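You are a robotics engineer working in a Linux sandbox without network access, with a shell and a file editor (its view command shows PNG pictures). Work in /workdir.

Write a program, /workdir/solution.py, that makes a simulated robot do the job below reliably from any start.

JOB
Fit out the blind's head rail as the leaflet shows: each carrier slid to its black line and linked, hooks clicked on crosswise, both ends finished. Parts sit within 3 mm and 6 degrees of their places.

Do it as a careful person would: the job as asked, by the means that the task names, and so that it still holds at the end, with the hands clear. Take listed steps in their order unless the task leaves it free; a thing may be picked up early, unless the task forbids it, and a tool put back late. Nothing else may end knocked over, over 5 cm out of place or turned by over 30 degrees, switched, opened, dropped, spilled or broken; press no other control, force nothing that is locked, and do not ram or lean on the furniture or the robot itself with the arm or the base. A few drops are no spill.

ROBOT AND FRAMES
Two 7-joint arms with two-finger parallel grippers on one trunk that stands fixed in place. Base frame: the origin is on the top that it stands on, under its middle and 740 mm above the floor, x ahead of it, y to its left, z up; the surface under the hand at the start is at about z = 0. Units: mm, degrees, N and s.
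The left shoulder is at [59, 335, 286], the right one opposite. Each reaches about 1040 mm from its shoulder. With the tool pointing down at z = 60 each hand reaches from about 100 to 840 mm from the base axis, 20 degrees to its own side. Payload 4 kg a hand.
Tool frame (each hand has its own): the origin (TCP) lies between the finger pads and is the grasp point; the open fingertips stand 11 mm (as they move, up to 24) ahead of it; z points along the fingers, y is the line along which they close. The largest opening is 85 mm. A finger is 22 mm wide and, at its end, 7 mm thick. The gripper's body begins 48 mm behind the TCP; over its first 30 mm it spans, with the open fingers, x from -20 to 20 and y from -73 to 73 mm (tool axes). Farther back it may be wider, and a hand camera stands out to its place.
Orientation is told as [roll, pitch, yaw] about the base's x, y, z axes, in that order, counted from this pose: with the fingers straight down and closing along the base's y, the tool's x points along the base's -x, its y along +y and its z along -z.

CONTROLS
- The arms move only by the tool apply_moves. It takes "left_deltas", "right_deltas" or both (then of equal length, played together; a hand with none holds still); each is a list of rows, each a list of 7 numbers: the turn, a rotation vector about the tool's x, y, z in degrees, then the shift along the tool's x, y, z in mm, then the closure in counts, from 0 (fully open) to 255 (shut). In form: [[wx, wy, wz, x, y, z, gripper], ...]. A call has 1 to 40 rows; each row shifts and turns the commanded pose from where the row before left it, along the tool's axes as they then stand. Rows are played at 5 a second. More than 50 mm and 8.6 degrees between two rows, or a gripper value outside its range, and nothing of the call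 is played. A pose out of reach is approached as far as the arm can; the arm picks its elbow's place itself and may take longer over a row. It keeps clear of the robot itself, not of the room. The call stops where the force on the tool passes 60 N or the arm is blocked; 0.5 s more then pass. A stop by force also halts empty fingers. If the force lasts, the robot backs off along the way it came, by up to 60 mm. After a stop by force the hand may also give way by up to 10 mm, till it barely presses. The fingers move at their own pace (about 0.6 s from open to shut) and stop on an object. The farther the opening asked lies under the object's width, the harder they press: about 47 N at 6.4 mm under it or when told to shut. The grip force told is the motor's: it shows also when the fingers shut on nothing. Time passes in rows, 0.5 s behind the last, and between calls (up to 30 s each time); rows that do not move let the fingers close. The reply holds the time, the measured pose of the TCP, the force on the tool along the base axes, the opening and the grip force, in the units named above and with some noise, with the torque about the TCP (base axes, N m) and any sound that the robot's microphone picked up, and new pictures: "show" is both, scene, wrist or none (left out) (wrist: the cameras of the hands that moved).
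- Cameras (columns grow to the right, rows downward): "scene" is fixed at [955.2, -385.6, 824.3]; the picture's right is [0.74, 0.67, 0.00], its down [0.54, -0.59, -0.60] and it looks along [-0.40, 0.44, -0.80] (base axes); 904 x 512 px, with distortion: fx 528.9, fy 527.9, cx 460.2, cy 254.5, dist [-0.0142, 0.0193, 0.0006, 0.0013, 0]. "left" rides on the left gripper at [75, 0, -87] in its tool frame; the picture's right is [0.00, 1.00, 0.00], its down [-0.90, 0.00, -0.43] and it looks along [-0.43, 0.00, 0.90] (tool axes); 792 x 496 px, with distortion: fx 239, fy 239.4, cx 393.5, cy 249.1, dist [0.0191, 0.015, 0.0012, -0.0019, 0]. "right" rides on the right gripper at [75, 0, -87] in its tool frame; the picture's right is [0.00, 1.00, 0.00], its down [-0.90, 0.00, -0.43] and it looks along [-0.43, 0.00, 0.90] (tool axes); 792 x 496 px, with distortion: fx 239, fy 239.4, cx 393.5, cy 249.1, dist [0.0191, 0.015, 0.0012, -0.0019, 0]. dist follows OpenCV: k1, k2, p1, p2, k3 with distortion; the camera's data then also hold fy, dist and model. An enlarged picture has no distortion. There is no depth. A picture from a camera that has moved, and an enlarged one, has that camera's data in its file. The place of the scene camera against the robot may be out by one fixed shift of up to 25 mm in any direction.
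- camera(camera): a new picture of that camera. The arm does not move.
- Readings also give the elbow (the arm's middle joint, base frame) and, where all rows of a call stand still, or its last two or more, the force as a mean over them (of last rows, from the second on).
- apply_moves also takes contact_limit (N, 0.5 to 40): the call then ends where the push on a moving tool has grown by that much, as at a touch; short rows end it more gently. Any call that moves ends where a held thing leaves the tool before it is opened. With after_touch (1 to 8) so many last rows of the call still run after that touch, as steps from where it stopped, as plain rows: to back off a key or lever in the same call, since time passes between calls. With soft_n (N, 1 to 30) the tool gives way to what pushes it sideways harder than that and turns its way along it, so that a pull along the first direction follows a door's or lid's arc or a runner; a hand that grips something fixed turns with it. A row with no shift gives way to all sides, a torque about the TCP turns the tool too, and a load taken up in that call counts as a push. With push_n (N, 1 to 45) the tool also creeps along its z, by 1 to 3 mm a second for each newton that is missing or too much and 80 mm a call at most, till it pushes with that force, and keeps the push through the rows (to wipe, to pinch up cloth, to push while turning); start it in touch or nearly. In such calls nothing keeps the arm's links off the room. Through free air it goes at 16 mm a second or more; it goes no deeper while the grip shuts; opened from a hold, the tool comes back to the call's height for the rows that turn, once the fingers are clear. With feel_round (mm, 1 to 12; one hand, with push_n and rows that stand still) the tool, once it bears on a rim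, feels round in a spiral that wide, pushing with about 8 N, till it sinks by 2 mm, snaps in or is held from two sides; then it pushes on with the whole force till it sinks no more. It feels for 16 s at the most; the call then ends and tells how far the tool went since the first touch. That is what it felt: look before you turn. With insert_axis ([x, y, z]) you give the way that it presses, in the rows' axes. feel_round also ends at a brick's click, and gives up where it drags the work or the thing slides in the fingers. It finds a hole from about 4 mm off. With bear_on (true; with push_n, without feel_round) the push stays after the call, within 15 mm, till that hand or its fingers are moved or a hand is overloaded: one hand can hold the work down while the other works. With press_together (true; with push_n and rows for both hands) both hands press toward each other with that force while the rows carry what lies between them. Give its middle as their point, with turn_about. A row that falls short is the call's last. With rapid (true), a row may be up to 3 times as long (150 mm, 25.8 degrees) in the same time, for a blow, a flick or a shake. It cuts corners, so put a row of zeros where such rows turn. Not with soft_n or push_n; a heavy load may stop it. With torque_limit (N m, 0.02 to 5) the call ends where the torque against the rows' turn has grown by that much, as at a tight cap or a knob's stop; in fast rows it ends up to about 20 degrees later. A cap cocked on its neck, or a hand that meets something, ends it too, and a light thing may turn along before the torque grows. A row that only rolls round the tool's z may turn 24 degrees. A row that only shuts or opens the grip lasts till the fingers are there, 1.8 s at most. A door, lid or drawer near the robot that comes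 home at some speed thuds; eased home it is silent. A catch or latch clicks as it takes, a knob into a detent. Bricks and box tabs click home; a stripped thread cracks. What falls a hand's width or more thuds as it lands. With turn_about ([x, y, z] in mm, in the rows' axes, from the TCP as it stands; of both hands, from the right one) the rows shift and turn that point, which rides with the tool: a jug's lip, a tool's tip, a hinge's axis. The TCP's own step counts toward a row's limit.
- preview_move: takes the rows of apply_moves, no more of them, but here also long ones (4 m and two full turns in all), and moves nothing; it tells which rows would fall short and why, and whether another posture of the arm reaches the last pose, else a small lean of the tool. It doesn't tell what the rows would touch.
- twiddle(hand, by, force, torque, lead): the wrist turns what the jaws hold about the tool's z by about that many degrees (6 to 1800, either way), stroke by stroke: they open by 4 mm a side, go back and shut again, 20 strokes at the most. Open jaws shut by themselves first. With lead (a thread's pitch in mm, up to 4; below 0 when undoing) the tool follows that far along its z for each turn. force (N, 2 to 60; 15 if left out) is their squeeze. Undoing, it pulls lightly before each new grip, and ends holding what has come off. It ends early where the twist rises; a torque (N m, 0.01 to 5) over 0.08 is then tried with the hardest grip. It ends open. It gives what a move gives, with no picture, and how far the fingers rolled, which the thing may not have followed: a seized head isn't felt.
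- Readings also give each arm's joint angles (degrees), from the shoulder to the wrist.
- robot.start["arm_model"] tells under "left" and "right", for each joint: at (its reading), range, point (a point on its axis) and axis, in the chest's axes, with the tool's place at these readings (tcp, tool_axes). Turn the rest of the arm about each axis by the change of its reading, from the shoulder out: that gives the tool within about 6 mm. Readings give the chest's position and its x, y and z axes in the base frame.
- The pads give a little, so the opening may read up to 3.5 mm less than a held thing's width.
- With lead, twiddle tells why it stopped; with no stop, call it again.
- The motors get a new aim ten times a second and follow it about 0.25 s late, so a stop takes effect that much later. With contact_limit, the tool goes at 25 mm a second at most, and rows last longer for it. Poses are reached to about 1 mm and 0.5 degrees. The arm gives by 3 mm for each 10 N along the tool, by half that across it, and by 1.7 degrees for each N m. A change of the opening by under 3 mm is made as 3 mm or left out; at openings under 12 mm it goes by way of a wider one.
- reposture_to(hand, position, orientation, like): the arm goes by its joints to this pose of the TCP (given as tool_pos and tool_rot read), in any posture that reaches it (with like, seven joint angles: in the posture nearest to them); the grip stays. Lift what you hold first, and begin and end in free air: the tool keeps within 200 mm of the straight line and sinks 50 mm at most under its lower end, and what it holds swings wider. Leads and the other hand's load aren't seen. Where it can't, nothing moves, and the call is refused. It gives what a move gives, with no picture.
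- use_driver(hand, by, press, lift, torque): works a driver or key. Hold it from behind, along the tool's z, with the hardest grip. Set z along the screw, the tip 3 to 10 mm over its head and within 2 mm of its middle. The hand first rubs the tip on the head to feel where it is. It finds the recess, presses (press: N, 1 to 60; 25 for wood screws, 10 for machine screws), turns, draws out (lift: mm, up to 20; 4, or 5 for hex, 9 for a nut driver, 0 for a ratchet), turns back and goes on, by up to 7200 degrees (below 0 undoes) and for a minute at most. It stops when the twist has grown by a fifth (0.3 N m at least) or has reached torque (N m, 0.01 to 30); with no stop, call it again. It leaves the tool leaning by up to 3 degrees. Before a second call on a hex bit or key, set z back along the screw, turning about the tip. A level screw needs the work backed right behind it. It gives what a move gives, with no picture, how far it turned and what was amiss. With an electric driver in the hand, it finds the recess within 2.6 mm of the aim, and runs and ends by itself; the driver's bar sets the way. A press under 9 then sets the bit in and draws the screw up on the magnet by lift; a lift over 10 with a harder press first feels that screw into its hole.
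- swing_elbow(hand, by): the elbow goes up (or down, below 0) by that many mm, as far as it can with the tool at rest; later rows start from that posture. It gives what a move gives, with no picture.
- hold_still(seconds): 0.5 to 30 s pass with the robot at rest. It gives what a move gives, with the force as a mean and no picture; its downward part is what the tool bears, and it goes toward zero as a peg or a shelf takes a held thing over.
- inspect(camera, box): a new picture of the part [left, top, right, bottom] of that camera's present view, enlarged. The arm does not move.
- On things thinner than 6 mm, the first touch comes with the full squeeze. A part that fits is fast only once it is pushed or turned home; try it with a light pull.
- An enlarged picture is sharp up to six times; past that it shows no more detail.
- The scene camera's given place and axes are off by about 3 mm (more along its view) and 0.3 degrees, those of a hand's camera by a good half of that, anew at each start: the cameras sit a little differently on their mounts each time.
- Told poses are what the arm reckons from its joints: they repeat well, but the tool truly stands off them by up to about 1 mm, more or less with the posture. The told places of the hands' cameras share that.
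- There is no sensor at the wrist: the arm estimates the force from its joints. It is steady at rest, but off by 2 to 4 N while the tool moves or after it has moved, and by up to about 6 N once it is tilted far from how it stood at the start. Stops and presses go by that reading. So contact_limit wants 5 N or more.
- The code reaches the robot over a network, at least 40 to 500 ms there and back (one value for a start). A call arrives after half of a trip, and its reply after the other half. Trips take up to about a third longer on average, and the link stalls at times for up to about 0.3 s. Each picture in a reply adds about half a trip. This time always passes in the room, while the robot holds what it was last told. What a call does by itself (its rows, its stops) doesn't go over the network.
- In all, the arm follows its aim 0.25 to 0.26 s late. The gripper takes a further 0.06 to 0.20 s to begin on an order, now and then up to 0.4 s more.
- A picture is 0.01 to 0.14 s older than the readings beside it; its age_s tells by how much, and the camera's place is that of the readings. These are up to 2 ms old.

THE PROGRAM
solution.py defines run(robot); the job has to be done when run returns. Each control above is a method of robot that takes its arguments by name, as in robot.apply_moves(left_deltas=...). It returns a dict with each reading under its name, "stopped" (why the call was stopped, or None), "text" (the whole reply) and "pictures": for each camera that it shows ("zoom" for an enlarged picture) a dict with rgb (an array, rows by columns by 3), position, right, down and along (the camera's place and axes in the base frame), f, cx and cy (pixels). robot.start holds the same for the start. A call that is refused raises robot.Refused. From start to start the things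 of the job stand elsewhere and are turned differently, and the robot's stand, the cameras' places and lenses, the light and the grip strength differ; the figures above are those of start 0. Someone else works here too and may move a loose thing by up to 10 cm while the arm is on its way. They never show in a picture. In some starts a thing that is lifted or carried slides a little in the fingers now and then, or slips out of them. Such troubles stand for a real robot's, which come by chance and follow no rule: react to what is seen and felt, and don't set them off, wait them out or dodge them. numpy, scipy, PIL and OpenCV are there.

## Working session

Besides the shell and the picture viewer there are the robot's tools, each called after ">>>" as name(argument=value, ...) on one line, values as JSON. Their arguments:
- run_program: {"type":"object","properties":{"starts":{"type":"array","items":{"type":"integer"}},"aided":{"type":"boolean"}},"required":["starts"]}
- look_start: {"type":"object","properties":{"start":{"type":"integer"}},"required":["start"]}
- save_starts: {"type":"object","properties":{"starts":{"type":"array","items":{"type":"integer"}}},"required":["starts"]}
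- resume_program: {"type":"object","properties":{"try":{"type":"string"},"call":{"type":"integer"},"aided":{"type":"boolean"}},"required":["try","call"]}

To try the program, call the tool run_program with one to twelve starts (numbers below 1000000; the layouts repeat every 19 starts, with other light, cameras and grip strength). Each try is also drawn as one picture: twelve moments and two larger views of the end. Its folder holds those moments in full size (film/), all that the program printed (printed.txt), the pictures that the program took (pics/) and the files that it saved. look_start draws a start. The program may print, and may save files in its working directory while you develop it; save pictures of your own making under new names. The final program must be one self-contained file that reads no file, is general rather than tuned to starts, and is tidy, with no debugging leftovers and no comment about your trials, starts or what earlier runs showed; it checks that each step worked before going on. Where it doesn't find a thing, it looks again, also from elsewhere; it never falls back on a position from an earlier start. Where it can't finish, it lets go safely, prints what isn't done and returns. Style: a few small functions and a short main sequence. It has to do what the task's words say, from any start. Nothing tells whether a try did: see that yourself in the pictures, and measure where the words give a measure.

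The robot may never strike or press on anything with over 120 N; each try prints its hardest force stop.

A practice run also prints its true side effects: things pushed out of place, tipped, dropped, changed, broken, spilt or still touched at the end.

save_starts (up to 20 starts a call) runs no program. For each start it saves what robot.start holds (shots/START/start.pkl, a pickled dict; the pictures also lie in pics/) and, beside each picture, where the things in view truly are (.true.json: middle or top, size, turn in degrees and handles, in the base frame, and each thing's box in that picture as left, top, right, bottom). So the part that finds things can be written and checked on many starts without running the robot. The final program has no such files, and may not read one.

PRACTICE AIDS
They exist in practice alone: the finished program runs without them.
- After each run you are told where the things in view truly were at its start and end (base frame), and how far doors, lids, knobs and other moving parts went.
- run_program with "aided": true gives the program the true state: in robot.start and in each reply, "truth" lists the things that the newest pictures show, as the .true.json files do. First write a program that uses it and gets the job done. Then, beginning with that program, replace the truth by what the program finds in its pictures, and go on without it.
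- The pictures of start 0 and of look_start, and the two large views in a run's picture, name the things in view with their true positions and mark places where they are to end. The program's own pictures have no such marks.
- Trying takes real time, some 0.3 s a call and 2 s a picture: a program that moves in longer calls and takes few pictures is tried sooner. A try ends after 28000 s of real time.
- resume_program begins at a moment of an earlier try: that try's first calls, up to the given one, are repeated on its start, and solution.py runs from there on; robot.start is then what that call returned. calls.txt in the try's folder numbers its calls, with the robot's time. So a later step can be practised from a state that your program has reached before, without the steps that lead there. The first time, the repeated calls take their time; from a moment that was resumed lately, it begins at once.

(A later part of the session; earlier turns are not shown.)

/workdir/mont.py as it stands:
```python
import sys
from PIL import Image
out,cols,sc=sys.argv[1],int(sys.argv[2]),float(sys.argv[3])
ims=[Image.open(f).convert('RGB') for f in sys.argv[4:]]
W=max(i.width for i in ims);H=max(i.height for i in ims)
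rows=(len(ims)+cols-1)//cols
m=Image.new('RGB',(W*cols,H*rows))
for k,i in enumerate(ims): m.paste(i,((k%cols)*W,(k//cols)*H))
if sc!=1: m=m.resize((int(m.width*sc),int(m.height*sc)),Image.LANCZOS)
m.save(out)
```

```bash
cd /workdir; head -150 runs/021_start76/log.txt | cut -c1-200; ls runs/021_start76 | head -20
```

```text
[0] MAKE_SAFE
[0] SURVEY
[1]          r [ 229.9 -600.   300. ] e [-0.1  0.   0. ] 0.2 F [-1.1 -0.6 -0.7] w 85.2 p [451  72  -1]  
[2]          l [590.1 219.9 334.6] e [ 0.1 -0.1 -0.4] 0.1 F [ 0.2 -1.1  0.1] w 85.2 p [651  91 -12]  
[3]          fingers 50 50.5 [ 0.1 -1.  -0.1]
[4]     fit None 0.87 [-2.4  2.8  6.8 -0.  -0.   0. ]
[5]          fingers 85.2 85.2 [ 0.1 -1.1  0. ]
[8]          l [305.2 220.  334.9] e [ 0.2  0.  -0.1] 0.0 F [ 1.  -0.3  0.1] w 85.2 p [450  79 -25]  
[9]          fingers 85.2 85.2 [ 0.9 -0.1  0.1]
[12]          l [230.2 600.8 300. ] e [0.2 0.8 0. ] 0.2 F [-0.5 -0.6  0.6] w 85.2 p [452  72   1]  
[13]          r [ 589.8 -219.3  333.6] e [-0.2  0.7 -1.4] 0.2 F [ 0.8 -1.7 -1.3] w 85.2 p [650  91  12]  
[14]          fingers 50 50.0 [ 0.7 -1.7 -1.3]
[15]     fit None 0.87 [-2.4 -0.8  4.1 -0.   0.   0. ]
[16]          fingers 85.2 85.2 [ 0.9 -1.7 -1.1]
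[19]          r [ 305.2 -220.2  333.8] e [ 0.2 -0.2 -1.2] 0.1 F [ 0.  -1.9  0.9] w 85.2 p [448  79  25]  
[20]          fingers 85.2 85.2 [ 0.  -1.9  0.6]
[22] stock [422.  297.2] [('ca', 505, 131, 30), ('ca', 453, 344, 21), ('ca', 624, 119, 30), ('ca', 596, 252, 31), ('ca', 571, 179, 31), ('st', 690, 203, 3), ('li', 646, -3, 17), ('li', 616, -130, 13),
[22] DO_STEP 0
[22]   plan carrier [505.8 131.2  30.4] right cost 0.8 w 19 tilt 0 -> FINAL 0 crowd 0.0 1.0s
[23]          r [538.2  78.1 135.5] e [-0.2  0.4  0.1] 0.2 F [-0.6 -1.2  0.8] w 85.2 p [651  72 -19]  
[25]          r [442.9 132.5 135.1] e [-0.2 -0.2 -0.3] 0.2 F [-0.7 -2.2  0.5] w 85.2 p [624  67  -9]  
[26]     seen carrier 0.77 [507.7 130.8  32.4] was [505.8 131.2  30.4] tilt 0 low 7.8
[26]   plan carrier [507.7 130.8  32.4] right cost 0.8 w 19 tilt 0 -> FINAL 0 crowd 0.0 0.1s
[27]          fingers 28.0 28.8 [-1.  -1.7 -0.5]
[28]          r [508.2 130.7 111.9] e [ 0.5  0.1 -0.1] 0.2 F [-0.6 -1.3 -0.8] w 28.8 p [660  71  26]  
[29]          r [507.7 130.7  87.6] e [-0.   0.1 -0.2] 0.2 F [-1.3 -1.3  0.7] w 28.8 p [655  68  26]  
[30]          r [507.7 130.9  58.1] e [-0.   0.2  0.3] 0.2 F [-0.9 -1.2 -0.2] w 28.8 p [651  65  26]  
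[31]          fingers 0 18.8 [-0.7 -1.4  0.4]
[32]          r [ 429.4 -164.6  143.2] e [-0.8  0.1 -0.8] 0.2 F [ 0.5 -0.8 -0.3] w 18.8 p [440  47 -66]  
[33]          r [ 430.4 -164.5   73.9] e [ 0.2  0.2 -0.9] 0.1 F [ 0.6 -1.  -1.3] w 18.8 p [419  35 -66]  
[34]     fit rail 0.97 [-0.5 -0.9  0.  -0.   0.  -0. ]
[34]     fit rail 0.82 [ 0. -0.  0.  0.  0. -0.]
[35]          r [ 429.1 -164.2   50.1] e [0.1 0.1 0.3] 0.1 F [ 0.2 -1.5  0.2] w 18.8 p [413  31 -66]  
[36]          fingers 28.0 28.0 [ 0.2 -1.4  0.4]
[37]          r [ 429.1 -164.3   50.1] e [ 0.1 -0.   0.3] 0.1 F [ 0.3 -1.4  0.3] w 28.0 p [413  31 -66]  
[38]          fingers 0 18.8 [ 0.3 -1.3  0.5]
[39]          r [ 429.1 -164.1   53.6] e [ 0.1  0.2 -0.2] 0.2 F [-0.2 -0.9 -1.9] w 18.8 p [413  31 -66]  
[40]     fit rail 0.97 [ 0.4 -0.4 -0.   0.  -0.   0.1]
[40]     fit rail 0.81 [-0.1  0.3  0.   0.   0.  -0. ]
[40]     fit carrier 0.71 [ 0.3 -0.   0.1 -0.   0.   0. ]
[41]          r [ 429.1 -154.8   53.7] e [ 0.2 -0.5 -0.1] 0.1 F [-1.1 -1.9 -1.2] w 18.8 p [417  32 -65]  
[42]          r [ 429.1 -155.    53.8] e [ 0.2 -0.7 -0. ] 0.1 F [-1.  -1.7 -1.2] w 18.8 p [417  32 -65]  
[43]          r [ 429.1 -155.    53.8] e [ 0.2 -0.7 -0. ] 0.1 F [-0.9 -1.8 -1.3] w 18.8 p [417  32 -65]  
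[44]          r [ 429.1 -153.3   53.5] e [ 0.2  1.  -0.3] 0.4 F [-0.5 -2.1 -0.8] w 18.8 p [418  32 -64]  
[45]          r [ 428.4 -154.2   54.8] e [-0.5  0.1  1. ] 0.1 F [-1.5 -1.2 -0.9] w 18.8 p [417  32 -65]  
[46]          r [ 428.6 -112.2   53.4] e [ 0.4  0.1 -0.4] 0.1 F [-1.3 -1.4  0.2] w 18.8 p [437  34 -60]  
[47]     fit rail 0.9 [-4.  -1.5 -0.   0.  -0.   0.3]
[47]     fit rail 0.83 [ 0.   0.1 -0.   0.  -0.  -0. ]
[48]          r [ 430.5 -163.3   53.9] e [ 0.2 -0.   0.1] 0.4 F [-1.8 -1.   0.3] w 18.8 p [417  32 -66]  
[49]          r [ 429.9 -158.3   53.6] e [-0.3 -0.  -0.7] 0.6 F [-0.8 -1.7 -0.2] w 18.8 p [416  32 -67]  
[50]          r [ 431.  -158.    54.5] e [0.8 0.3 0.2] 0.4 F [ 0.  -2.1  0.4] w 18.8 p [420  33 -66]  
[51]          r [ 430.1 -158.6   54.4] e [-0.1 -0.3  0.1] 0.3 F [-0.4 -1.5 -0.9] w 18.8 p [416  32 -66]  
[52]     fit rail 0.97 [-0.1  1.5  0.   0.   0.  -0.2]
[52]     fit rail 0.82 [-0.1  0.3  0.   0.   0.  -0. ]
[52]     fit carrier 0.72 [-0.   0.   0.1 -0.   0.   0. ]
[53]          r [ 429.1 -148.4   54.3] e [-0.6 -0.2 -0. ] 0.2 F [-0.2 -0.9 -1. ] w 18.8 p [420  32 -64]  
[54]          r [ 429.8 -147.8   54. ] e [ 0.1  0.4 -0.3] 0.4 F [ 0.2 -1.1 -1.1] w 18.8 p [423  33 -64]  
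[55]          r [ 430.6 -148.6   54.6] e [ 0.9 -0.4  0.3] 0.2 F [-0.6 -1.1 -0.6] w 18.8 p [421  32 -64]  
[56]          r [ 429.8 -147.6   54.3] e [ 0.1  0.6 -0. ] 0.2 F [ 0.4 -0.5 -1.5] w 18.8 p [421  32 -64]  
[57]          r [ 429.4 -148.2   54.5] e [-0.3 -0.   0.2] 0.4 F [-0.3 -0.9 -1. ] w 18.8 p [423  33 -64]  
[58]          r [ 428.5 -106.1   54.4] e [-0.5  0.1  0.1] 0.2 F [ 0.6 -0.3 -2.5] w 18.8 p [442  35 -59]  
[59]     fit rail 0.96 [-1.6 -1.2 -0.   0.  -0.   0.1]
[59]     fit rail 0.82 [ 0.  -0.4 -0.   0.  -0.   0.1]
[60]          fingers 28.0 27.5 [-0.2 -2.1  0.1]
[61]          r [ 429.  -106.1   84.7] e [0.  0.1 0.4] 0.1 F [-1.6 -0.9 -0.9] w 27.5 p [447  39 -59]  
[61] PUSH_HOME 0
[62]          r [ 429.3 -140.9  112.5] e [0.1 0.3 0.5] 0.2 F [-0.5 -2.6 -0.7] w 27.5 p [438  42 -63]  
[63]          r [ 428.9 -141.7   90. ] e [-0.3 -0.5 -0.8] 0.4 F [-0.6 -0.8  0.7] w 27.5 p [432  39 -64]  
[64]          fingers 0 0.0 [-0.6 -1.   0.5]
[65]     fit rail 0.97 [-0.3  0.1 -0.   0.  -0.   0. ]
[65]     fit rail 0.83 [ 0.   0.5 -0.   0.  -0.  -0.1]
[65]     fit carrier 0.84 [-0.4  0.3  0.   0.   0.  -0. ]
[66]          r [426.8 -19.4  45.8] e [-0.3  0.1 -0. ] 0.2 F [-1.3 -1.1 -0.2] w 0.0 p [490  40 -51]  
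[67]     fit rail 0.97 [ 0.3 -0.3 -0.   0.  -0.  -0. ]
[67]     fit rail 0.84 [-0.   0.1 -0.   0.  -0.  -0. ]
[67]     fit carrier 0.82 [ 0.8  0.3  0.  -0.   0.  -0. ]
[68]          r [424.2  98.9  46.1] e [ 0.1 -0.6  0.2] 0.2 F [-0.7 -1.  -0.5] w 0.0 p [572  51 -41]  
[69]     fit rail 0.97 [-0.3 -0.2  0.   0.   0.   0. ]
[69]     fit rail 0.83 [ 0.   0.1  0.   0.   0.  -0. ]
[69]     fit carrier 0.85 [ 2.   0.1  0.  -0.   0.  -0. ]
[70]          r [421.8 214.8  45.4] e [ 0.1  0.4 -0.5] 0.2 F [-0.4 -0.4 -0.3] w 0.0 p [661  65 -34]  
[71]     fit rail 0.9 [ 0.2 -0.2  0.  -0.   0.  -0. ]
[71]     fit rail 0.68 [-0.1 -0.   0.  -0.   0.   0. ]
[71]     fit carrier 0.82 [ 1.5  0.2  0.  -0.   0.  -0. ]
[72]          r [421.1 217.2  45.9] e [-0.3 -0.1  0. ] 0.2 F [-1.2 -2.  -0.3] w 0.0 p [662  66 -34]  
[73]     fit rail 0.91 [ 0.3 -0.1  0.   0.   0.  -0. ]
[73]     fit rail 0.72 [-0.1  0.   0.  -0.   0.   0. ]
[73]     fit carrier 0.82 [ 2.1  0.  -0.  -0.   0.  -0. ]
[74]          r [421.4 216.4  46.5] e [ 0.1 -0.6  0.6] 0.2 F [-0.1 -1.1  0.6] w 0.0 p [662  66 -34]  
[75]     fit rail 0.91 [-0.1  0.2  0.   0.   0.  -0. ]
[75]     fit rail 0.7 [-0.1  0.   0.   0.   0.  -0. ]
[75]     fit carrier 0.82 [ 2.1  0.  -0.  -0.   0.  -0. ]
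[76]          r [421.3 217.7  46.2] e [-0.2  0.5  0.3] 0.5 F [-1.3 -0.4 -0.6] w 0.0 p [666  67 -34]  
[77]     fit rail 0.92 [-0.  -0.1  0.   0.   0.   0. ]
[77]     fit rail 0.71 [-0.1  0.   0.  -0.   0.  -0. ]
[77]     fit carrier 0.83 [ 1.3 -0.  -0.   0.   0.  -0. ]
[78]          r [421.4 217.5  45.7] e [-0.   0.2 -0.2] 0.2 F [ 0.2 -1.  -0.4] w 0.0 p [663  66 -34]  
[79]     fit rail 0.91 [ 0.1 -0.3  0.   0.   0.   0. ]
[79]     fit rail 0.7 [-0.1  0.   0.  -0.   0.  -0. ]
[79]     fit carrier 0.83 [ 1.3 -0.   0.  -0.  -0.  -0. ]
[80]          r [421.5 217.   46.4] e [ 0.3 -0.2  0.5] 0.2 F [-1.3 -3.  -0.5] w 0.0 p [663  66 -34]  
[81]     fit rail 0.92 [0.1 0.  0.  0.  0.  0. ]
[81]     fit rail 0.7 [-0.1  0.1  0.   0.   0.  -0. ]
[81]     fit carrier 0.82 [ 1.3 -0.  -0.  -0.   0.  -0. ]
[82]          r [421.6 216.9  45.4] e [ 0.3 -0.3 -0.5] 0.4 F [ 0.4 -1.  -0.9] w 0.0 p [665  67 -35]  
[83]     fit rail 0.92 [-0.1  0.1  0.  -0.   0.   0.1]
[83]     fit rail 0.71 [-0.1  0.   0.  -0.   0.  -0. ]
[83]     fit carrier 0.83 [ 1.3 -0.   0.   0.   0.  -0. ]
[84]          r [421.2 217.4  45.3] e [-0.2  0.  -0.6] 0.1 F [ 0.4 -0.7 -0.1] w 0.0 p [663  66 -34]  
[85]          r [421.2 217.7  54.2] e [-0.1  0.3  0.7] 0.1 F [-1.  -0.6 -0.9] w 0.0 p [664  67 -34]  
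[85] DO_STEP 1
[85]   plan carrier [596.6 252.7  31.3] left cost 1.6 w 19 tilt 0 -> FINAL 0 crowd 0.0 0.1s
[86]          r [ 228.4 -599.5  299.9] e [-1.6  0.5 -0.1] 0.2 F [-0.1 -0.9 -1.1] w 0.0 p [451  72   0]  
[87]          l [567.1 308.  135.4] e [ 0.5  0.3 -0.9] 0.1 F [0.7 0.1 0.7] w 85.2 p [532  55  -3]  
[89]          l [566.1 197.6 136.1] e [-0.5 -0.1 -0.2] 0.1 F [0.1 0.4 0.9] w 85.2 p [548  57 -15]  
[90]     seen carrier 0.68 [593.  252.9  31.9] was [596.6 252.7  31.3] tilt 0 low 7.3
[90]   plan carrier [593.  252.9  31.9] left cost 0.8 w 19 tilt 0 -> FINAL 0 crowd 0.0 0.1s
[91]          fingers 28.0 27.5 [ 0.8 -1.   0.9]
[92]          l [593.6 253.3 111.7] e [ 0.8  0.4 -0.3] 0.2 F [-0.5 -0.5  0.9] w 27.5 p [557  56 -10]  
[93]          l [592.2 252.2  86.9] e [-0.6 -0.7 -0.4] 0.1 F [-0.6 -1.4  1. ] w 27.5 p [550  52 -10]  
[94]          l [592.9 252.8  57. ] e [-0.  -0.1 -0.3] 0.2 F [-0.6 -1.7  2.5] w 27.5 p [545  48  -9]  
[95]          fingers 0 18.8 [-0.4 -2.   2.4]
[96]          l [ 427.4 -156.7  142.8] e [-1.3 -0.1 -1.2] 0.3 F [0.8 0.1 0.2] w 18.8 p [ 637   70 -144]  
[97]          l [ 429.1 -156.1   74.6] e [ 0.4  0.5 -0.2] 0.3 F [ 0.6 -1.1  1.4] w 18.8 p [ 622   61 -145]  
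[98]     fit rail 0.97 [-0.  -1.2  0.  -0.   0.   0. ]
[98]     fit rail 0.83 [ 0.1 -0.5  0.   0.   0.   0.1]
[99]          l [ 427.8 -156.5   49.5] e [ 0.   0.2 -0.3] 0.3 F [-0.5 -0.5  2. ] w 18.8 p [ 619   58 -145]  
[100]          fingers 28.0 27.5 [-0.3 -0.5  2.2]
[101]          l [ 427.9 -156.5   49.6] e [ 0.1  0.2 -0.2] 0.2 F [-0.5 -0.4  2.1] w 27.5 p [ 619   58 -145]  
[102]          fingers 0 18.8 [-0.5 -0.5  2.3]
[103]          l [ 428.1 -156.5   52.9] e [ 0.3  0.2 -0.3] 0.3 F [-0.3 -0.2  0.3] w 18.8 p [ 619   59 -144]  
[104]          l [ 427.1 -157.2   53.2] e [-0.7 -0.5  0. ] 0.3 F [ 0.  -0.3  0.7] w 18.8 p [ 619   59 -144]  
[105]          l [ 427.9 -156.4   52.8] e [ 0.1  0.3 -0.4] 0.3 F [-0.3 -1.1 -0.2] w 18.8 p [ 619   59 -145]  
[106]          l [ 427.9 -156.5   53. ] e [ 0.1  0.2 -0.2] 0.2 F [-0.1 -1.1 -0.2] w 18.8 p [ 619   59 -145]  
[107]     fit rail 0.97 [-0.2  0.5  0.  -0.   0.  -0. ]
[107]     fit rail 0.83 [ 0.1  0.   0.   0.   0.  -0. ]
[107]     fit carrier 0.71 [-1.1 -0.  -0.  -0.  -0.   0. ]
[108]          l [ 427.4 -147.9   53.4] e [-0.3 -0.2  0.2] 0.6 F [ 0.  -0.6  0.8] w 18.8 p [ 612   58 -143]  
[109]          l [ 428.1 -147.2   53.2] e [0.4 0.5 0. ] 0.3 F [ 0.1 -0.5  1. ] w 18.8 p [ 612   58 -144]  
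[110]          l [ 427.3 -147.9   53.8] e [-0.4 -0.2  0.6] 0.3 F [ 0.7 -1.   0.7] w 18.8 p [ 612   58 -144]  
[111]          l [ 428.2 -147.3   52.8] e [ 0.5  0.4 -0.4] 0.3 F [ 1.  -1.4  1.2] w 18.8 p [ 612   58 -144]  
[112]          l [ 427.1 -147.6   54. ] e [-0.6  0.1  0.8] 0.5 F [ 0.6 -0.3  0.4] w 18.8 p [ 612   58 -144]  
[113]          l [ 427.3 -105.9   52.5] e [ 0.4 -0.2 -0.7] 0.2 F [-0.5 -0.6  1.1] w 18.8 p [ 580   53 -142]  
[114]     fit rail 0.96 [-0.2 -0.  -0.   0.  -0.  -0.1]
[114]     fit rail 0.9 [ 0.  -0.1 -0.   0.  -0.   0. ]
[115]          fingers 28.0 28.0 [-0.3 -0.6  1.4]
[116]          l [ 427.7 -105.8   83.3] e [ 0.8 -0.1  0.1] 0.3 F [ 0.5 -1.1 -0.5] w 27.5 p [ 585   56 -142]  
[116] PUSH_HOME 1
[117]          l [230.6 599.9 298.5] e [ 0.6 -0.1 -1.5] 0.1 F [-0.2 -1.3  1. ] w 27.5 p [450  72   0]  
[118]          r [ 425.3 -138.4  110.8] e [-1.2  0.1 -1.2] 0.4 F [ 0.2 -1.7 -0.2] w 0.0 p [437  42 -63]  
calls.txt
film
film.png
log.txt
pics
printed.txt
solution.py
state0.pkl
state141.pkl
state146.pkl
state163.pkl
state210.pkl
state22.pkl
state248.pkl
state85.pkl
survey163.pkl
survey22.pkl
v001_26_look.jpg
v002_34_rail.jpg
v003_40_rail.jpg
```

View /workdir/runs/021_start76/film.png

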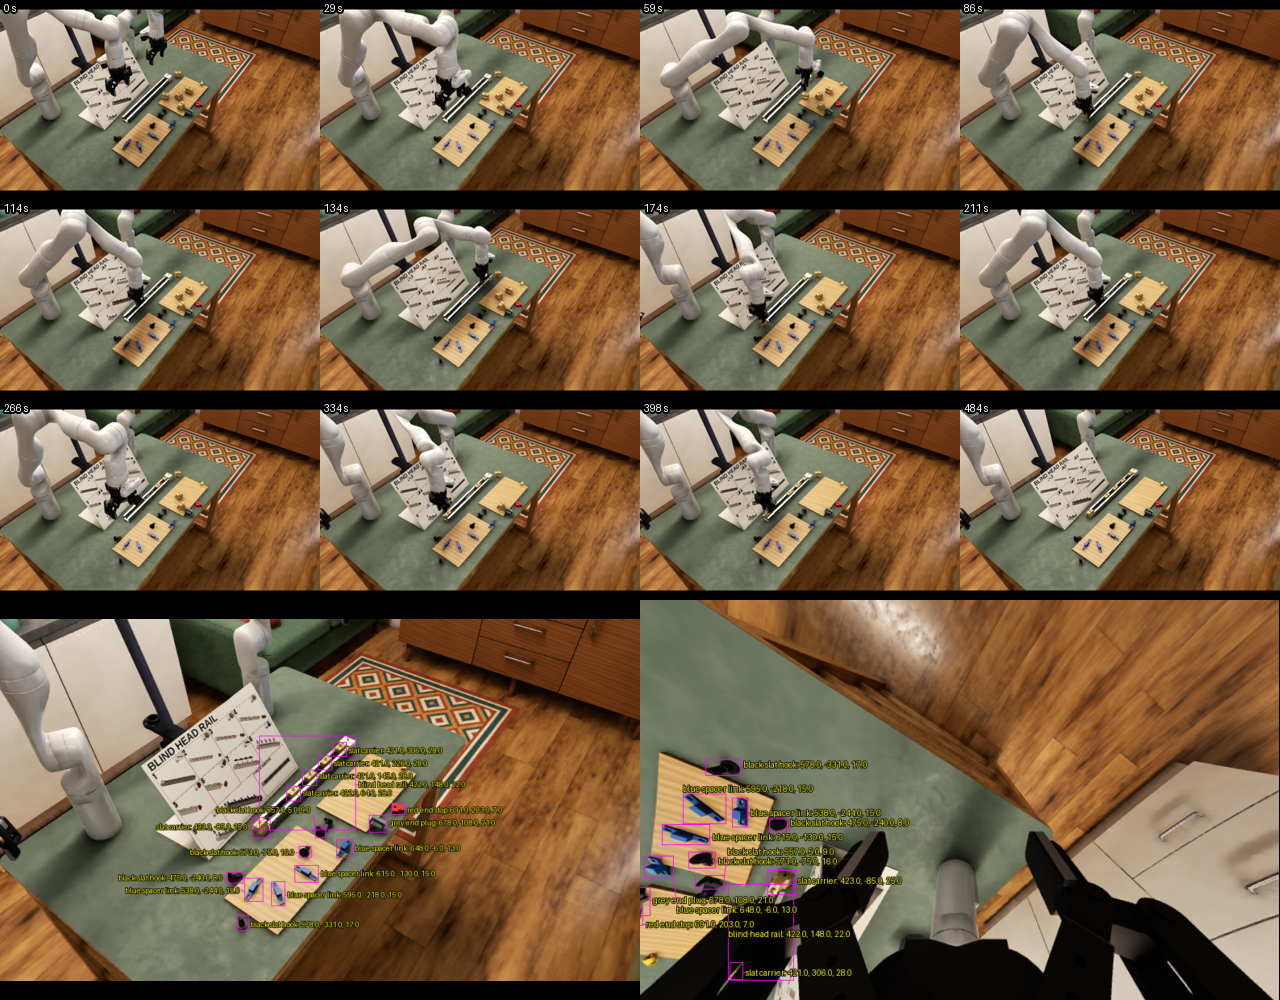

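```bash
cd /workdir; sed -n '150,520p' runs/021_start76/log.txt | grep -v "fit rail 0.9" | cut -c1-130 | awk '{$1=$1};1' | sed -n '30,330p'
```

```text
[138] r [422.9 136.3 46. ] e [-0.1 -0.3 0.1] 0.3 F [-0.4 -1.7 -0.7] w 0.0 p [599 55 -39]
[139] fit rail 0.81 [ 0. 0. 0. 0. 0. -0.]
[139] fit carrier 0.81 [ 0.9 -0.2 -0. 0. 0. -0. ]
[140] r [422.6 136.4 46. ] e [-0.2 -0.1 0.1] 0.3 F [-0.2 -1. -1.2] w 0.0 p [599 55 -39]
[141] r [423.3 136.7 53.8] e [ 0.6 0.3 -0.2] 0.4 F [-1. -1.1 -0.9] w 0.0 p [600 56 -38]
[141] DO_STEP 2
[141] plan carrier [624.3 119.1 30.2] left cost 1.6 w 19 tilt 5 -> FINAL 0 crowd 0.0 0.1s
[142] r [ 231.1 -601.3 299.5] e [ 1.1 -1.3 -0.5] 0.3 F [-0.6 -1.2 -0.4] w 0.0 p [451 72 -1]
[143] l [626. 182. 134.6] e [ 0.2 0.3 -0.6] 0.1 F [-0.5 -0.7 0.2] w 27.5 p [608 65 15]
[145] l [570.4 86.2 135.9] e [-0.4 -0.3 0.7] 0.2 F [ 0. 0.2 -1. ] w 27.5 p [590 62 4]
[146] seen carrier 0.37 [620.8 120.8 26.6] was [624.3 119.1 30.2] tilt 2 low 1.6
[146] TROUBLE do_step the carrier is not where it was
[146] MAKE_SAFE
[146] SURVEY
[147] l [590.7 274. 335. ] e [ 0.3 -0.1 0. ] 0.2 F [-0.1 -0.4 0.8] w 27.5 p [645 90 -7]
[148] fingers 85.2 85.2 [ 0. -0.9 0.7]
[151] l [305.2 275.2 334.2] e [-0.2 1.1 -0.8] 0.3 F [ 1.1 -0.1 1. ] w 85.2 p [438 79 -14]
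[152] fingers 85.2 85.2 [1.1 0. 1. ]
[155] l [230.8 600.7 299.7] e [ 0.8 0.7 -0.3] 0.3 F [ 0.1 -1. 1. ] w 85.2 p [451 72 0]
[156] r [ 590.2 -273.3 335.3] e [-0.2 0.8 0.3] 0.1 F [-2.1 -1.8 -0.9] w 0.0 p [644 90 7]
[157] fingers 85.2 85.2 [-1.6 -2.5 -0.8]
[160] r [ 305. -274.7 334.9] e [-0.4 -0.6 -0.1] 0.3 F [-0.6 -1.5 -0.7] w 85.2 p [438 79 14]
[161] fingers 85.2 85.2 [-0.4 -1.5 -0.5]
[163] stock [417.8 306.1] [('ca', 453, 344, 21), ('ca', 624, 120, 30), ('ca', 571, 181, 30), ('st', 693, 205, 4), ('li', 616, -130
[163] DO_STEP 2
[163] plan carrier [624.2 120.7 30.6] left cost 1.9 w 19 tilt 1 -> FINAL 0 crowd 0.0 0.1s
[164] r [ 230.9 -601. 300.1] e [ 0.9 -1. 0.1] 0.2 F [-1. -1.1 0.4] w 85.2 p [451 72 0]
[165] l [624.9 181.4 136.1] e [-0.8 -1.9 0.5] 0.5 F [0.1 0. 0.7] w 85.2 p [609 65 15]
[167] l [570. 86.9 136.6] e [-0.7 -1.2 1. ] 0.2 F [0.2 0.2 1.2] w 85.2 p [590 62 4]
[168] seen carrier 0.71 [621.4 120.7 32.5] was [624.2 120.7 30.6] tilt 0 low 8.0
[168] neighbour end plug 0.58 [677.1 108.6 20.1] was [679.6 106. 20.9] tilt 16 low -0.6
[168] plan carrier [571.9 181.1 30.6] left cost 1.2 w 19 tilt 1 -> FINAL 0 crowd 0.0 0.1s
[169] l [518. 147.8 135.1] e [-0.5 -0.7 -0.5] 0.4 F [ 0.5 -1.5 0.7] w 85.2 p [519 53 8]
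[171] l [573.5 244.9 135.8] e [0. 1.2 0.2] 0.5 F [ 0.3 -0.9 0.4] w 85.2 p [544 56 20]
[172] seen carrier 0.74 [569.3 181. 32.2] was [571.9 181.1 30.6] tilt 0 low 7.7
[172] plan carrier [569.3 181. 32.2] left cost 1.2 w 19 tilt 0 -> FINAL 0 crowd 0.0 0.1s
[173] fingers 28.0 27.5 [ 0.6 -0.2 0.8]
[174] l [569.2 180.8 111.4] e [-0.2 -0.2 -0.6] 0.2 F [-0.5 -0.5 1.3] w 27.5 p [549 55 -90] DROP 42 [43.8, 48.5, 50.1, 8
[175] l [569.2 181. 87.7] e [-0.2 0. 0.1] 0.2 F [-0.6 -0.2 1.5] w 27.5 p [544 51 -90] DROP 45 [43.6, 50.7, 49.7, 8
[176] l [569.2 180.9 57.5] e [-0.2 -0.1 -0.1] 0.4 F [0.3 1.2 1.2] w 27.5 p [541 48 -89] DROP 45 [42.3, 53.2, 47.6, 88.1
[177] fingers 0 19.2 [0.3 1.1 1.1]
[178] l [ 425.4 -155.9 143.6] e [-0.7 -0.1 -0.4] 0.3 F [ 0.3 -0.7 1.5] w 19.2 p [ 636 70 -144] DROP 48 [75.9, 56.7, 5
[179] l [ 426.5 -155.2 74.4] e [ 0.4 0.6 -0.5] 0.1 F [-0.2 -0.5 1.3] w 19.2 p [ 620 61 -144] DROP 51 [76.0, 61.0, 5
[180] fit rail 0.82 [ 0.1 0.1 0. 0. 0. -0. ]
[181] l [ 427.2 -156. 50.1] e [0.2 0.5 0.2] 0.2 F [ 0.3 -0.2 2.4] w 19.2 p [ 618 58 -144] DROP 51 [75.6, 62.8, 51.8
[182] fingers 28.0 28.0 [ 0.3 -0.2 2.7]
[183] l [ 427.2 -156.1 50.2] e [0.2 0.4 0.3] 0.2 F [ 0.3 -0.2 2.7] w 28.0 p [ 618 58 -144] DROP 51 [75.6, 62.8, 51.8
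[184] l [ 427.2 -156.1 50.2] e [0.2 0.4 0.3] 0.2 F [ 0.4 -0.2 2.8] w 28.0 p [ 618 58 -144] DROP 51 [75.6, 62.8, 51.8
[185] l [ 426.4 -156.8 50. ] e [-0.6 -0.3 0.1] 0.2 F [ 1.4 -0.2 1.7] w 28.0 p [ 618 58 -144] DROP 51 [75.7, 62.8, 5
[186] l [ 427.1 -156.2 50. ] e [0.1 0.3 0.1] 0.5 F [ 0.6 -1.6 1.1] w 28.0 p [ 618 58 -144] DROP 51 [75.3, 62.7, 51.6
[187] l [ 427. -156.2 49.9] e [-0. 0.3 -0. ] 0.2 F [-0.9 -0.4 1.6] w 28.0 p [ 618 58 -144] DROP 51 [75.6, 62.8, 5
[188] fingers 0 18.8 [-0.8 0.3 0.6]
[189] l [ 427.4 -156.9 53.4] e [ 0.4 -0.4 -0.2] 0.2 F [ 0. -0.2 -1.7] w 18.8 p [ 619 59 -144] DROP 51 [75.6, 62.6, 5
[190] l [ 427.3 -156.9 53.2] e [ 0.3 -0.4 -0.4] 0.2 F [ 0. -0.2 -1.7] w 18.8 p [ 619 59 -144] DROP 51 [75.6, 62.6, 5
[191] l [ 426.1 -156.4 54.4] e [-0.9 0.1 0.8] 0.5 F [0.1 0.7 0.6] w 18.8 p [ 618 59 -144] DROP 50 [75.4, 62.3, 51.7
[192] l [ 427.6 -156.4 52.7] e [ 0.6 0.1 -0.9] 0.2 F [0.8 0.3 1.6] w 18.8 p [ 619 59 -144] DROP 51 [75.5, 62.6, 51.8
[193] fit rail 0.82 [ 0.1 -0.1 0. 0. 0. 0. ]
[193] fit carrier 0.71 [ 0.2 -0. 0. 0. -0. -0. ]
[194] l [ 426.5 -146.9 54. ] e [-0.4 -0.7 0.4] 0.2 F [-0.5 -0.6 -0.4] w 18.8 p [ 611 57 -144] DROP 54 [76.1, 62.0, 5
[195] l [ 426.7 -146.6 53.7] e [-0.2 -0.4 0.1] 0.2 F [-0.6 -0.3 -0.3] w 18.8 p [ 611 57 -144] DROP 53 [76.1, 62.0, 5
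[196] l [ 426.2 -104.1 53.1] e [ 0.1 0.1 -0.5] 0.4 F [-0.3 -1. 0.7] w 18.8 p [ 577 52 -141] DROP 55 [75.6, 58.6, 5
[198] fingers 28.0 27.5 [-0.3 -1.2 0.7]
[199] l [ 426. -103.5 83.3] e [-0.1 0.7 -0.3] 0.4 F [ 1.1 -0.6 0.7] w 27.5 p [ 581 56 -141] DROP 53 [75.9, 56.1, 5
[199] PUSH_HOME 2
[200] l [ 425.7 -138.2 112. ] e [-0.2 0.1 0. ] 0.2 F [-0.5 0.2 0.5] w 27.5 p [ 614 63 -144] DROP 52 [76.6, 57.1, 5
[201] l [ 426. -138.6 90.9] e [ 0.1 -0.3 -0. ] 0.2 F [-0.5 0.1 1. ] w 27.5 p [ 610 61 -144] DROP 52 [76.4, 58.5, 5
[202] fingers 0 0.0 [-0.4 0. 1. ]
[203] fit rail 0.85 [ 0.1 -0.1 -0. 0. -0. 0. ]
[203] fit carrier 0.77 [-0.7 -0.3 -0. -0. -0. -0. ]
[204] l [424.3 -16.7 45.4] e [ 0.5 0.2 -0.5] 0.4 F [-0.5 0.8 0.9] w 0.0 p [ 512 43 -135] DROP 54 [73.2, 53.6, 51.9,
[205] fit rail 0.85 [-0. 0.2 -0. 0. -0. -0. ]
[205] fit carrier 0.8 [ 0.6 0.3 -0. 0. -0. -0. ]
[206] l [422.4 52.5 45.6] e [-0.1 -0.2 -0.3] 0.2 F [-0.4 0.5 1.4] w 0.0 p [ 464 36 -129] DROP 53 [69.8, 49.7, 52.0,
[207] fit rail 0.85 [ 0. -0.1 -0. 0. -0. 0. ]
[207] fit carrier 0.77 [ 0.1 -0.1 -0. 0. -0. -0. ]
[208] l [422.4 55.2 45.5] e [ 0. -0.4 -0.4] 0.4 F [-0.4 -0.5 0.6] w 0.0 p [ 463 36 -129] DROP 52 [69.4, 49.4, 51.8,
[209] fit rail 0.86 [ 0. -0.1 -0. 0. -0. 0. ]
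[209] fit carrier 0.75 [ 0.4 -0.2 -0. -0. -0. -0. ]
[210] l [422.5 55.5 53.7] e [0.1 0.1 0. ] 0.1 F [ 0.4 0. -0.8] w 0.0 p [ 464 37 -129] DROP 52 [69.8, 48.6, 52.5, 10
[210] DO_STEP 3
[210] plan carrier [621.4 120.7 32.5] left cost 1.3 w 19 tilt 0 -> FINAL 0 crowd 0.0 0.1s
[211] l [568.1 88.4 137.1] e [ 0.2 0.3 -0.4] 0.2 F [0.4 0.4 0.5] w 0.0 p [588 62 4]
[213] l [623.3 183.1 137.1] e [ 0.4 -0.3 -0.4] 0.4 F [ 0.7 -1.5 1.5] w 0.0 p [606 65 15]
[214] seen carrier 0.66 [621.5 120.9 32. ] was [621.4 120.7 32.5] tilt 0 low 7.5
[214] neighbour end plug 0.59 [677.4 108.7 19.4] was [677.1 108.6 20.1] tilt 16 low -1.3
[214] plan carrier [621.5 120.9 32. ] left cost 1.3 w 19 tilt 0 -> FINAL 0 crowd 0.0 0.1s
[215] fingers 28.0 28.0 [ 0.2 -0.5 1.4]
[216] l [622.4 120.8 111.9] e [ 0.8 -0. -0.1] 0.3 F [0.2 0. 1. ] w 28.0 p [618 64 69]
[217] l [621.1 121.2 87.6] e [-0.5 0.4 0.2] 0.5 F [ 0.4 -0.2 2. ] w 28.0 p [611 61 69]
[218] l [621.7 120.8 57.3] e [ 0.2 -0. -0.1] 0.3 F [0.6 0.2 1.5] w 28.0 p [608 58 69]
[219] fingers 0 18.8 [0.3 0.4 1.8]
[220] l [ 425.6 -156.1 143.6] e [-0.3 0.1 -0.4] 0.2 F [ 0.2 -0.2 1.2] w 18.8 p [ 634 69 -144] DROP 41 [74.9, 55.3, 5
[221] l [ 425.3 -156. 74.8] e [-0.6 0.2 -0.1] 0.3 F [0.6 0.8 1.6] w 18.8 p [ 619 61 -144] DROP 44 [74.8, 59.6, 49.4
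[222] fit rail 0.82 [ 0.1 -0.1 0. 0. 0. 0. ]
[223] l [ 426.6 -156.8 49.8] e [ 0.3 -0. -0.1] 0.4 F [-0.3 -0.5 1.8] w 18.8 p [ 619 58 -145] DROP 47 [75.0, 62.2, 4
[224] fingers 28.0 27.5 [-0.1 -0.5 2. ]
[225] l [ 426.6 -156.8 49.9] e [ 0.3 -0. -0. ] 0.4 F [-0.3 -0.5 2. ] w 27.5 p [ 619 58 -145] DROP 47 [75.0, 62.2, 4
[226] fingers 0 18.8 [-0.2 -0.5 2.1]
[227] l [ 426.5 -156.6 53.5] e [ 0.2 0.2 -0.1] 0.3 F [-0.4 -0.7 0. ] w 18.8 p [ 619 59 -145] DROP 46 [75.0, 61.9, 4
[228] fit rail 0.82 [ 0.6 -0.2 0. 0. 0. 0. ]
[228] fit carrier 0.7 [-1.4 -0. -0. -0. -0. -0. ]
[229] l [ 425.6 -148.7 53.7] e [-0.4 -0.9 0.1] 0.4 F [ 0.8 -0.9 0.8] w 18.8 p [ 612 58 -143] DROP 46 [74.8, 61.0, 4
[230] l [ 426.5 -148. 53.4] e [ 0.5 -0.2 -0.2] 0.3 F [ 0.9 -0.8 0.3] w 18.8 p [ 612 58 -144] DROP 46 [75.1, 61.2, 4
[231] l [ 425.6 -147.5 53.4] e [-0.4 0.3 -0.2] 0.3 F [ 0.3 -1.2 0.3] w 18.8 p [ 611 58 -144] DROP 47 [75.1, 61.0, 4
[232] l [ 425.5 -147.7 54.4] e [-0.5 0.1 0.8] 0.1 F [0.6 0.5 0.7] w 18.8 p [ 611 58 -144] DROP 47 [74.9, 60.9, 49.6
[233] l [ 426.3 -148.4 53.1] e [ 0.3 -0.6 -0.5] 0.1 F [0.3 0.7 0.2] w 18.8 p [ 612 58 -144] DROP 46 [74.8, 61.1, 49.5
[234] l [ 424.9 -105.7 53.2] e [-0.4 0.1 -0.4] 0.1 F [-0.1 -1.5 0.6] w 18.8 p [ 578 52 -141] DROP 48 [74.7, 57.6, 4
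[235] fit rail 0.88 [-0. -0.3 -0. 0. -0. 0.1]
[236] fingers 28.0 28.0 [ 0. -1.6 0.9]
[237] l [ 425.7 -105.8 83.2] e [ 0.4 0. -0.4] 0.1 F [0.4 0.5 0.5] w 27.5 p [ 583 56 -141] DROP 45 [75.0, 55.1, 50.3
[237] PUSH_HOME 3
[238] l [ 424.3 -137.7 111.8] e [-0.2 0.4 -0.2] 0.2 F [0.6 1. 0.9] w 27.5 p [ 612 63 -143] DROP 45 [75.6, 55.8, 51.8
[239] l [ 424.5 -137.4 91.2] e [-0. 0.7 0.3] 0.3 F [ 1.3 -0.9 1.7] w 27.5 p [ 608 60 -143] DROP 46 [75.4, 57.1, 5
[240] fingers 0 0.0 [ 1.4 -0.9 1.6]
[241] fit rail 0.86 [ 0.1 -0. -0. 0. -0. 0. ]
[241] fit carrier 0.74 [-0. -0.4 -0. -0. -0. 0. ]
[242] l [422.7 -28.9 45.7] e [-0.3 -0.4 -0.2] 0.1 F [ 1. -0.2 0.7] w 0.0 p [ 519 43 -136] DROP 47 [72.6, 52.8, 48.7,
[243] fit rail 0.86 [-0. -0.1 -0. 0. -0. 0. ]
[243] fit carrier 0.81 [ 1.6 0.1 -0. 0. -0. -0. ]
[244] l [423.2 -25. 45.9] e [0.2 0.2 0. ] 0.2 F [ 0. -0.3 1.4] w 0.0 p [ 516 43 -136] DROP 47 [72.3, 52.5, 48.6, 94
[245] fit rail 0.87 [ 0. -0.3 0. 0. 0. 0.1]
[245] fit carrier 0.77 [ 0.9 -0.1 -0. -0. -0. -0. ]
[246] l [423.1 -25.7 46.2] e [ 0.1 -0.5 0.3] 0.3 F [ 0.3 -0.6 1.5] w 0.0 p [ 517 43 -135] DROP 50 [72.9, 53.0, 49.6,
[247] fit rail 0.86 [-0. -0.1 -0. 0. -0. 0. ]
[247] fit carrier 0.77 [ 0.6 0. -0. 0. -0. -0. ]
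[248] l [423.1 -25.9 54. ] e [ 0.1 -0.4 -0.1] 0.1 F [ 0.1 -0.3 -0.4] w 0.0 p [ 518 44 -135] DROP 48 [73.1, 52.2, 50.1,
[248] DO_STEP 4
[248] plan carrier [453.2 344.2 21.5] left cost 2.0 w 19 tilt 1 -> FINAL 0 crowd 0.0 0.1s
[249] l [422.7 289.3 127.1] e [-0.5 0.1 0.6] 0.2 F [-0.2 -0.9 -0.2] w 0.0 p [395 41 -8]
[251] l [422.4 399.2 127.2] e [-0.8 0. 0.7] 0.2 F [-0.5 -1. 0.7] w 0.0 p [397 41 10]
[252] seen carrier 0.76 [453.2 343.8 23.7] was [453.2 344.2 21.5] tilt 0 low -0.8
[252] plan carrier [453.2 343.8 23.7] left cost 2.3 w 19 tilt 0 -> FINAL 0 crowd 0.0 0.1s
[253] fingers 28.0 28.0 [-0.4 -1.2 0.7]
[254] l [452.9 343.6 111.8] e [-0.2 -0.4 -0.2] 0.2 F [0. 1. 1.3] w 28.0 p [416 40 -40]
[255] l [453.2 344.1 78.6] e [ 0.1 0.1 -0.5] 0.3 F [1.3 0.5 1.5] w 28.0 p [406 34 -39]
[256] l [453.2 344. 49. ] e [ 0. 0.1 -0.1] 0.3 F [-0.2 0.2 1.4] w 28.0 p [400 29 -39]
[257] fingers 0 18.8 [0. 0.1 1.5]
[258] l [ 424. -157. 142.2] e [-0.9 -0.7 -1.8] 0.3 F [ 0.3 -0.5 1. ] w 18.8 p [ 635 70 -144] DROP 44 [75.7, 56.0, 5
[259] l [ 424.1 -156.1 74.5] e [-0.8 0.2 -0.4] 0.2 F [-0.9 -0.7 0.3] w 18.8 p [ 620 61 -144] DROP 46 [75.6, 60.2, 5
[260] fit rail 0.83 [-0. -0.3 0. 0. 0. 0. ]
[261] l [ 425.1 -156.4 49.4] e [ 0.1 -0.2 -0.5] 0.2 F [0.9 0.2 1.8] w 18.8 p [ 617 58 -144] DROP 46 [75.2, 62.1, 49.8
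[262] fingers 28.0 28.0 [0.7 0.1 1.9]
[263] l [ 425.2 -156.4 49.4] e [ 0.2 -0.2 -0.5] 0.2 F [0.8 0. 1.9] w 28.0 p [ 617 58 -144] DROP 46 [75.2, 62.1, 49.8
[264] l [ 425.3 -156.5 50.8] e [ 0.3 -0.3 0.9] 0.2 F [0.6 0.3 2. ] w 28.0 p [ 618 58 -144] DROP 47 [75.2, 62.0, 49.8
[265] l [ 425.1 -156.4 49.6] e [ 0.1 -0.2 -0.3] 0.4 F [ 0.8 -0.6 1.6] w 27.5 p [ 617 58 -144] DROP 46 [74.8, 62.0, 4
[266] fingers 0 18.8 [ 0.6 -0.5 1.8]
[267] l [ 425. -156.4 53.9] e [ 0. -0.2 0.4] 0.4 F [-0.8 -1.6 -0.7] w 18.8 p [ 618 59 -144] DROP 46 [75.1, 61.7, 4
[268] fit rail 0.81 [ 0.1 -0.4 0. -0. 0. 0. ]
[268] fit carrier 0.7 [-0.4 -0. 0. 0. 0. -0. ]
[269] l [ 424.3 -147. 53.2] e [-0.5 -0.1 -0.3] 0.2 F [ 0.2 -0.8 0.8] w 18.8 p [ 610 57 -144] DROP 49 [75.7, 61.3, 5
[270] l [ 425.4 -146.3 54.3] e [0.6 0.6 0.8] 0.2 F [-0.8 -0.3 0.5] w 18.8 p [ 610 57 -144] DROP 50 [75.6, 61.2, 50.8
[271] l [ 424.4 -146.5 53. ] e [-0.4 0.4 -0.5] 0.4 F [ 1.1 -0.5 1.1] w 18.8 p [ 609 57 -143] DROP 49 [75.3, 61.2, 5
[272] l [ 425.1 -147.1 53. ] e [ 0.3 -0.2 -0.5] 0.2 F [ 0. -0.5 0.4] w 18.8 p [ 610 57 -144] DROP 50 [75.6, 61.3, 5
[273] l [ 425.2 -147.1 53.2] e [ 0.4 -0.2 -0.3] 0.2 F [ 0. -0.5 0.5] w 18.8 p [ 610 57 -144] DROP 50 [75.6, 61.3, 5
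[274] l [ 424.1 -104.9 53.4] e [-0.1 0. -0.1] 0.1 F [-0.6 -0.7 -1.7] w 18.8 p [ 577 52 -141] DROP 50 [75.3, 57.9, 5
[275] fit rail 0.89 [ 0. -0.5 0. -0. 0. 0.1]
[276] l [ 424.1 -153.5 54.2] e [-0. 0.5 0.7] 0.1 F [0.3 0.7 0. ] w 18.8 p [ 615 58 -144] DROP 47 [75.3, 61.3, 49.8
[277] l [ 423.8 -149.6 54.1] e [-0.3 -0.6 0.1] 0.4 F [0.1 0.7 1.3] w 18.8 p [ 611 58 -143] DROP 46 [75.3, 61.0, 49.7
[278] l [ 423.6 -149.5 53.6] e [-0.5 -0.5 -0.4] 0.1 F [ 0.3 -0.2 0.7] w 18.8 p [ 611 57 -144] DROP 49 [75.7, 61.3, 5
[279] l [ 424.7 -148.8 53.6] e [ 0.6 0.2 -0.4] 0.1 F [-0.3 -0.6 0.7] w 18.8 p [ 611 57 -144] DROP 49 [75.5, 61.3, 5
[280] l [ 424.6 -149. 54.6] e [0.5 0. 0.6] 0.1 F [ 0.4 -0.6 0.6] w 18.8 p [ 611 58 -144] DROP 49 [75.5, 61.3, 50.7
[281] fit rail 0.82 [ 0.1 -0.4 0. 0. 0. 0.1]
[281] fit carrier 0.72 [-0.1 -0. 0. 0. 0. -0. ]
[282] l [ 422. -139.3 54.3] e [-1. -0.2 0.3] 0.2 F [ 0.9 -0.1 0.5] w 18.8 p [ 602 56 -143] DROP 49 [75.8, 60.3, 5
[283] l [ 422.9 -138.5 53.9] e [-0.1 0.6 -0.1] 0.2 F [ 1. 0.4 -0.4] w 18.8 p [ 602 56 -143] DROP 49 [75.7, 60.4, 5
[284] l [ 423.3 -138.9 53.7] e [ 0.3 0.2 -0.3] 0.3 F [ 0. 1. -0.1] w 18.8 p [ 603 56 -143] DROP 49 [75.7, 60.5, 5
[285] l [ 423.3 -139.3 54. ] e [ 0.3 -0.2 -0. ] 0.3 F [-0.2 1.3 0.2] w 18.8 p [ 603 56 -143] DROP 50 [75.7, 60.4, 5
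[286] l [422.3 -97.2 53.8] e [-0.3 -0.1 -0.2] 0.3 F [ 0.6 -1.7 0.1] w 18.8 p [ 569 51 -140] DROP 50 [75.4, 57.1, 50.2
[287] fit rail 0.78 [ 1.6 1.3 -0. 0. -0. -0.2]
[287] fit rail 0.72 [ 0.7 0.2 0. 0. 0. -0. ]
[288] fingers 28.0 28.0 [ 0.2 -1.3 0.8]
[289] l [422.3 -97. 83.8] e [-0.3 0.1 -0.2] 0.2 F [ 0.1 0.1 -0.2] w 27.5 p [ 574 55 -140] DROP 49 [75.7, 54.6, 51.4
[289] PUSH_HOME 4
[290] l [ 422.5 -130.2 111.9] e [ 0.2 0.2 -0.1] 0.0 F [0. 1.5 1.6] w 27.5 p [ 606 62 -142] DROP 48 [76.3, 55.4, 52.9
[291] l [ 422.2 -130.4 90.6] e [-0.1 0. -0.3] 0.0 F [0.1 0.9 2.5] w 27.5 p [ 601 59 -142] DROP 48 [76.1, 56.8, 51.9
[292] fingers 0 0.0 [0.2 0.8 2.6]
[293] fit rail 0.78 [ 0.7 0. -0. 0. -0. -0. ]
[293] fit rail 0.56 [-0.6 0.4 -0. 0. -0. -0.1]
[293] fit carrier 0.57 [ 2.9 0.5 -0. -0. 0. -0. ]
[294] l [ 421.6 -116.7 46.1] e [-0.3 -0.1 0.2] 0.1 F [0.2 0.8 1.1] w 0.0 p [ 583 52 -142] DROP 51 [75.8, 59.3, 50.4,
[295] fit rail 0.78 [-0.5 -0.3 0. 0. 0. -0. ]
[295] fit rail 0.63 [-0.9 0. 0. 0. 0. -0. ]
[295] fit carrier 0.25 [-1.1 0.1 0. 0. -0. 0. ]
[295] TROUBLE push_home the carrier is not where it was put
[295] TROUBLE do_step the carrier is not where it was put
[295] MAKE_SAFE
[296] l [232.7 600.6 299. ] e [ 2.7 0.6 -1. ] 0.1 F [1. 0. 0.9] w 0.0 p [452 72 0]
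```

```bash
cd /workdir/runs/021_start76; python3 ../../mont.py /tmp/a.png 3 0.62 v*_268_carrier.jpg v*_275_rail.jpg v*_287_rail.jpg v*_228_carrier.jpg v*_235_rail.jpg v*_47_rail.jpg; cp v*_146_look.jpg /tmp/b.jpg; grep -n "TROUBLE" -B7 ../021_start78/log.txt | cut -c1-170 | awk '{$1=$1};1'
```

```text
35-[37] r [598.9 92.3 57.9] e [-0.3 0.2 -0.7] 0.3 F [ 1.4 -0.9 -2.5] w 27.6 p [691 74 -40]
36-[38] r [599. 92.3 58.1] e [-0.2 0.2 -0.5] 0.2 F [ 1.9 0. -1.5] w 27.6 p [691 74 -40]
37-[39] fingers 0 18.9 [ 1.6 0.5 -0.9]
38-[40] r [437.9 246.2 145.2] e [-0.3 -0.5 1.2] 0.5 F [-0.2 0.6 -1.7] w 18.9 p [711 87 147]
39-[41] r [438.5 246. 75.4] e [ 0.3 -0.7 0.5] 0.3 F [-0.2 -0.2 -1.3] w 18.9 p [698 76 148]
40-[42] fit rail 0.41 [ -0.4 -12.2 0. -0. 0. 2.1]
41-[42] fit rail 0.21 [-0.8 -2.5 -0. -0. -0. 0.4]
42:[42] TROUBLE do_step the rail is not where it was
--
339-[256] l [445.4 229.3 112.1] e [ 0.1 -0.1 0.1] 0.3 F [-1.2 0.6 0.6] w 27.6 p [481 58 79]
340-[257] l [445.2 229.4 89.9] e [-0.1 0. -0.4] 0.3 F [-0.4 -1.8 -1.7] w 27.6 p [475 54 80]
341-[258] fingers 0 0.0 [ 0.3 -0.6 -1.6]
342-[259] fit rail 0.94 [-0.3 -1.3 0. 0. 0. 0.3]
343-[259] fit rail 0.75 [ 0. 0.3 -0. -0. -0. -0.1]
344-[259] fit carrier 0.79 [ 0.1 0.3 0. 0. -0. -0. ]
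345-[260] l [444.2 201.3 45.8] e [ 1.9 82.7 0.5] 0.2 F [-1.6 0.6 -0.9] w 0.0 p [474 49 78] stopped in row 2 (left hand): the force on the tool changed by a
346:[260] TROUBLE push_home the left arm was stopped: stopped in row 2 (left hand): the force on the tool changed by as much as was asked; the commanded pose now lies on
347:[260] TROUBLE do_step the left arm was stopped: stopped in row 2 (left hand): the force on the tool changed by as much as was asked; the commanded pose now lies on th
```

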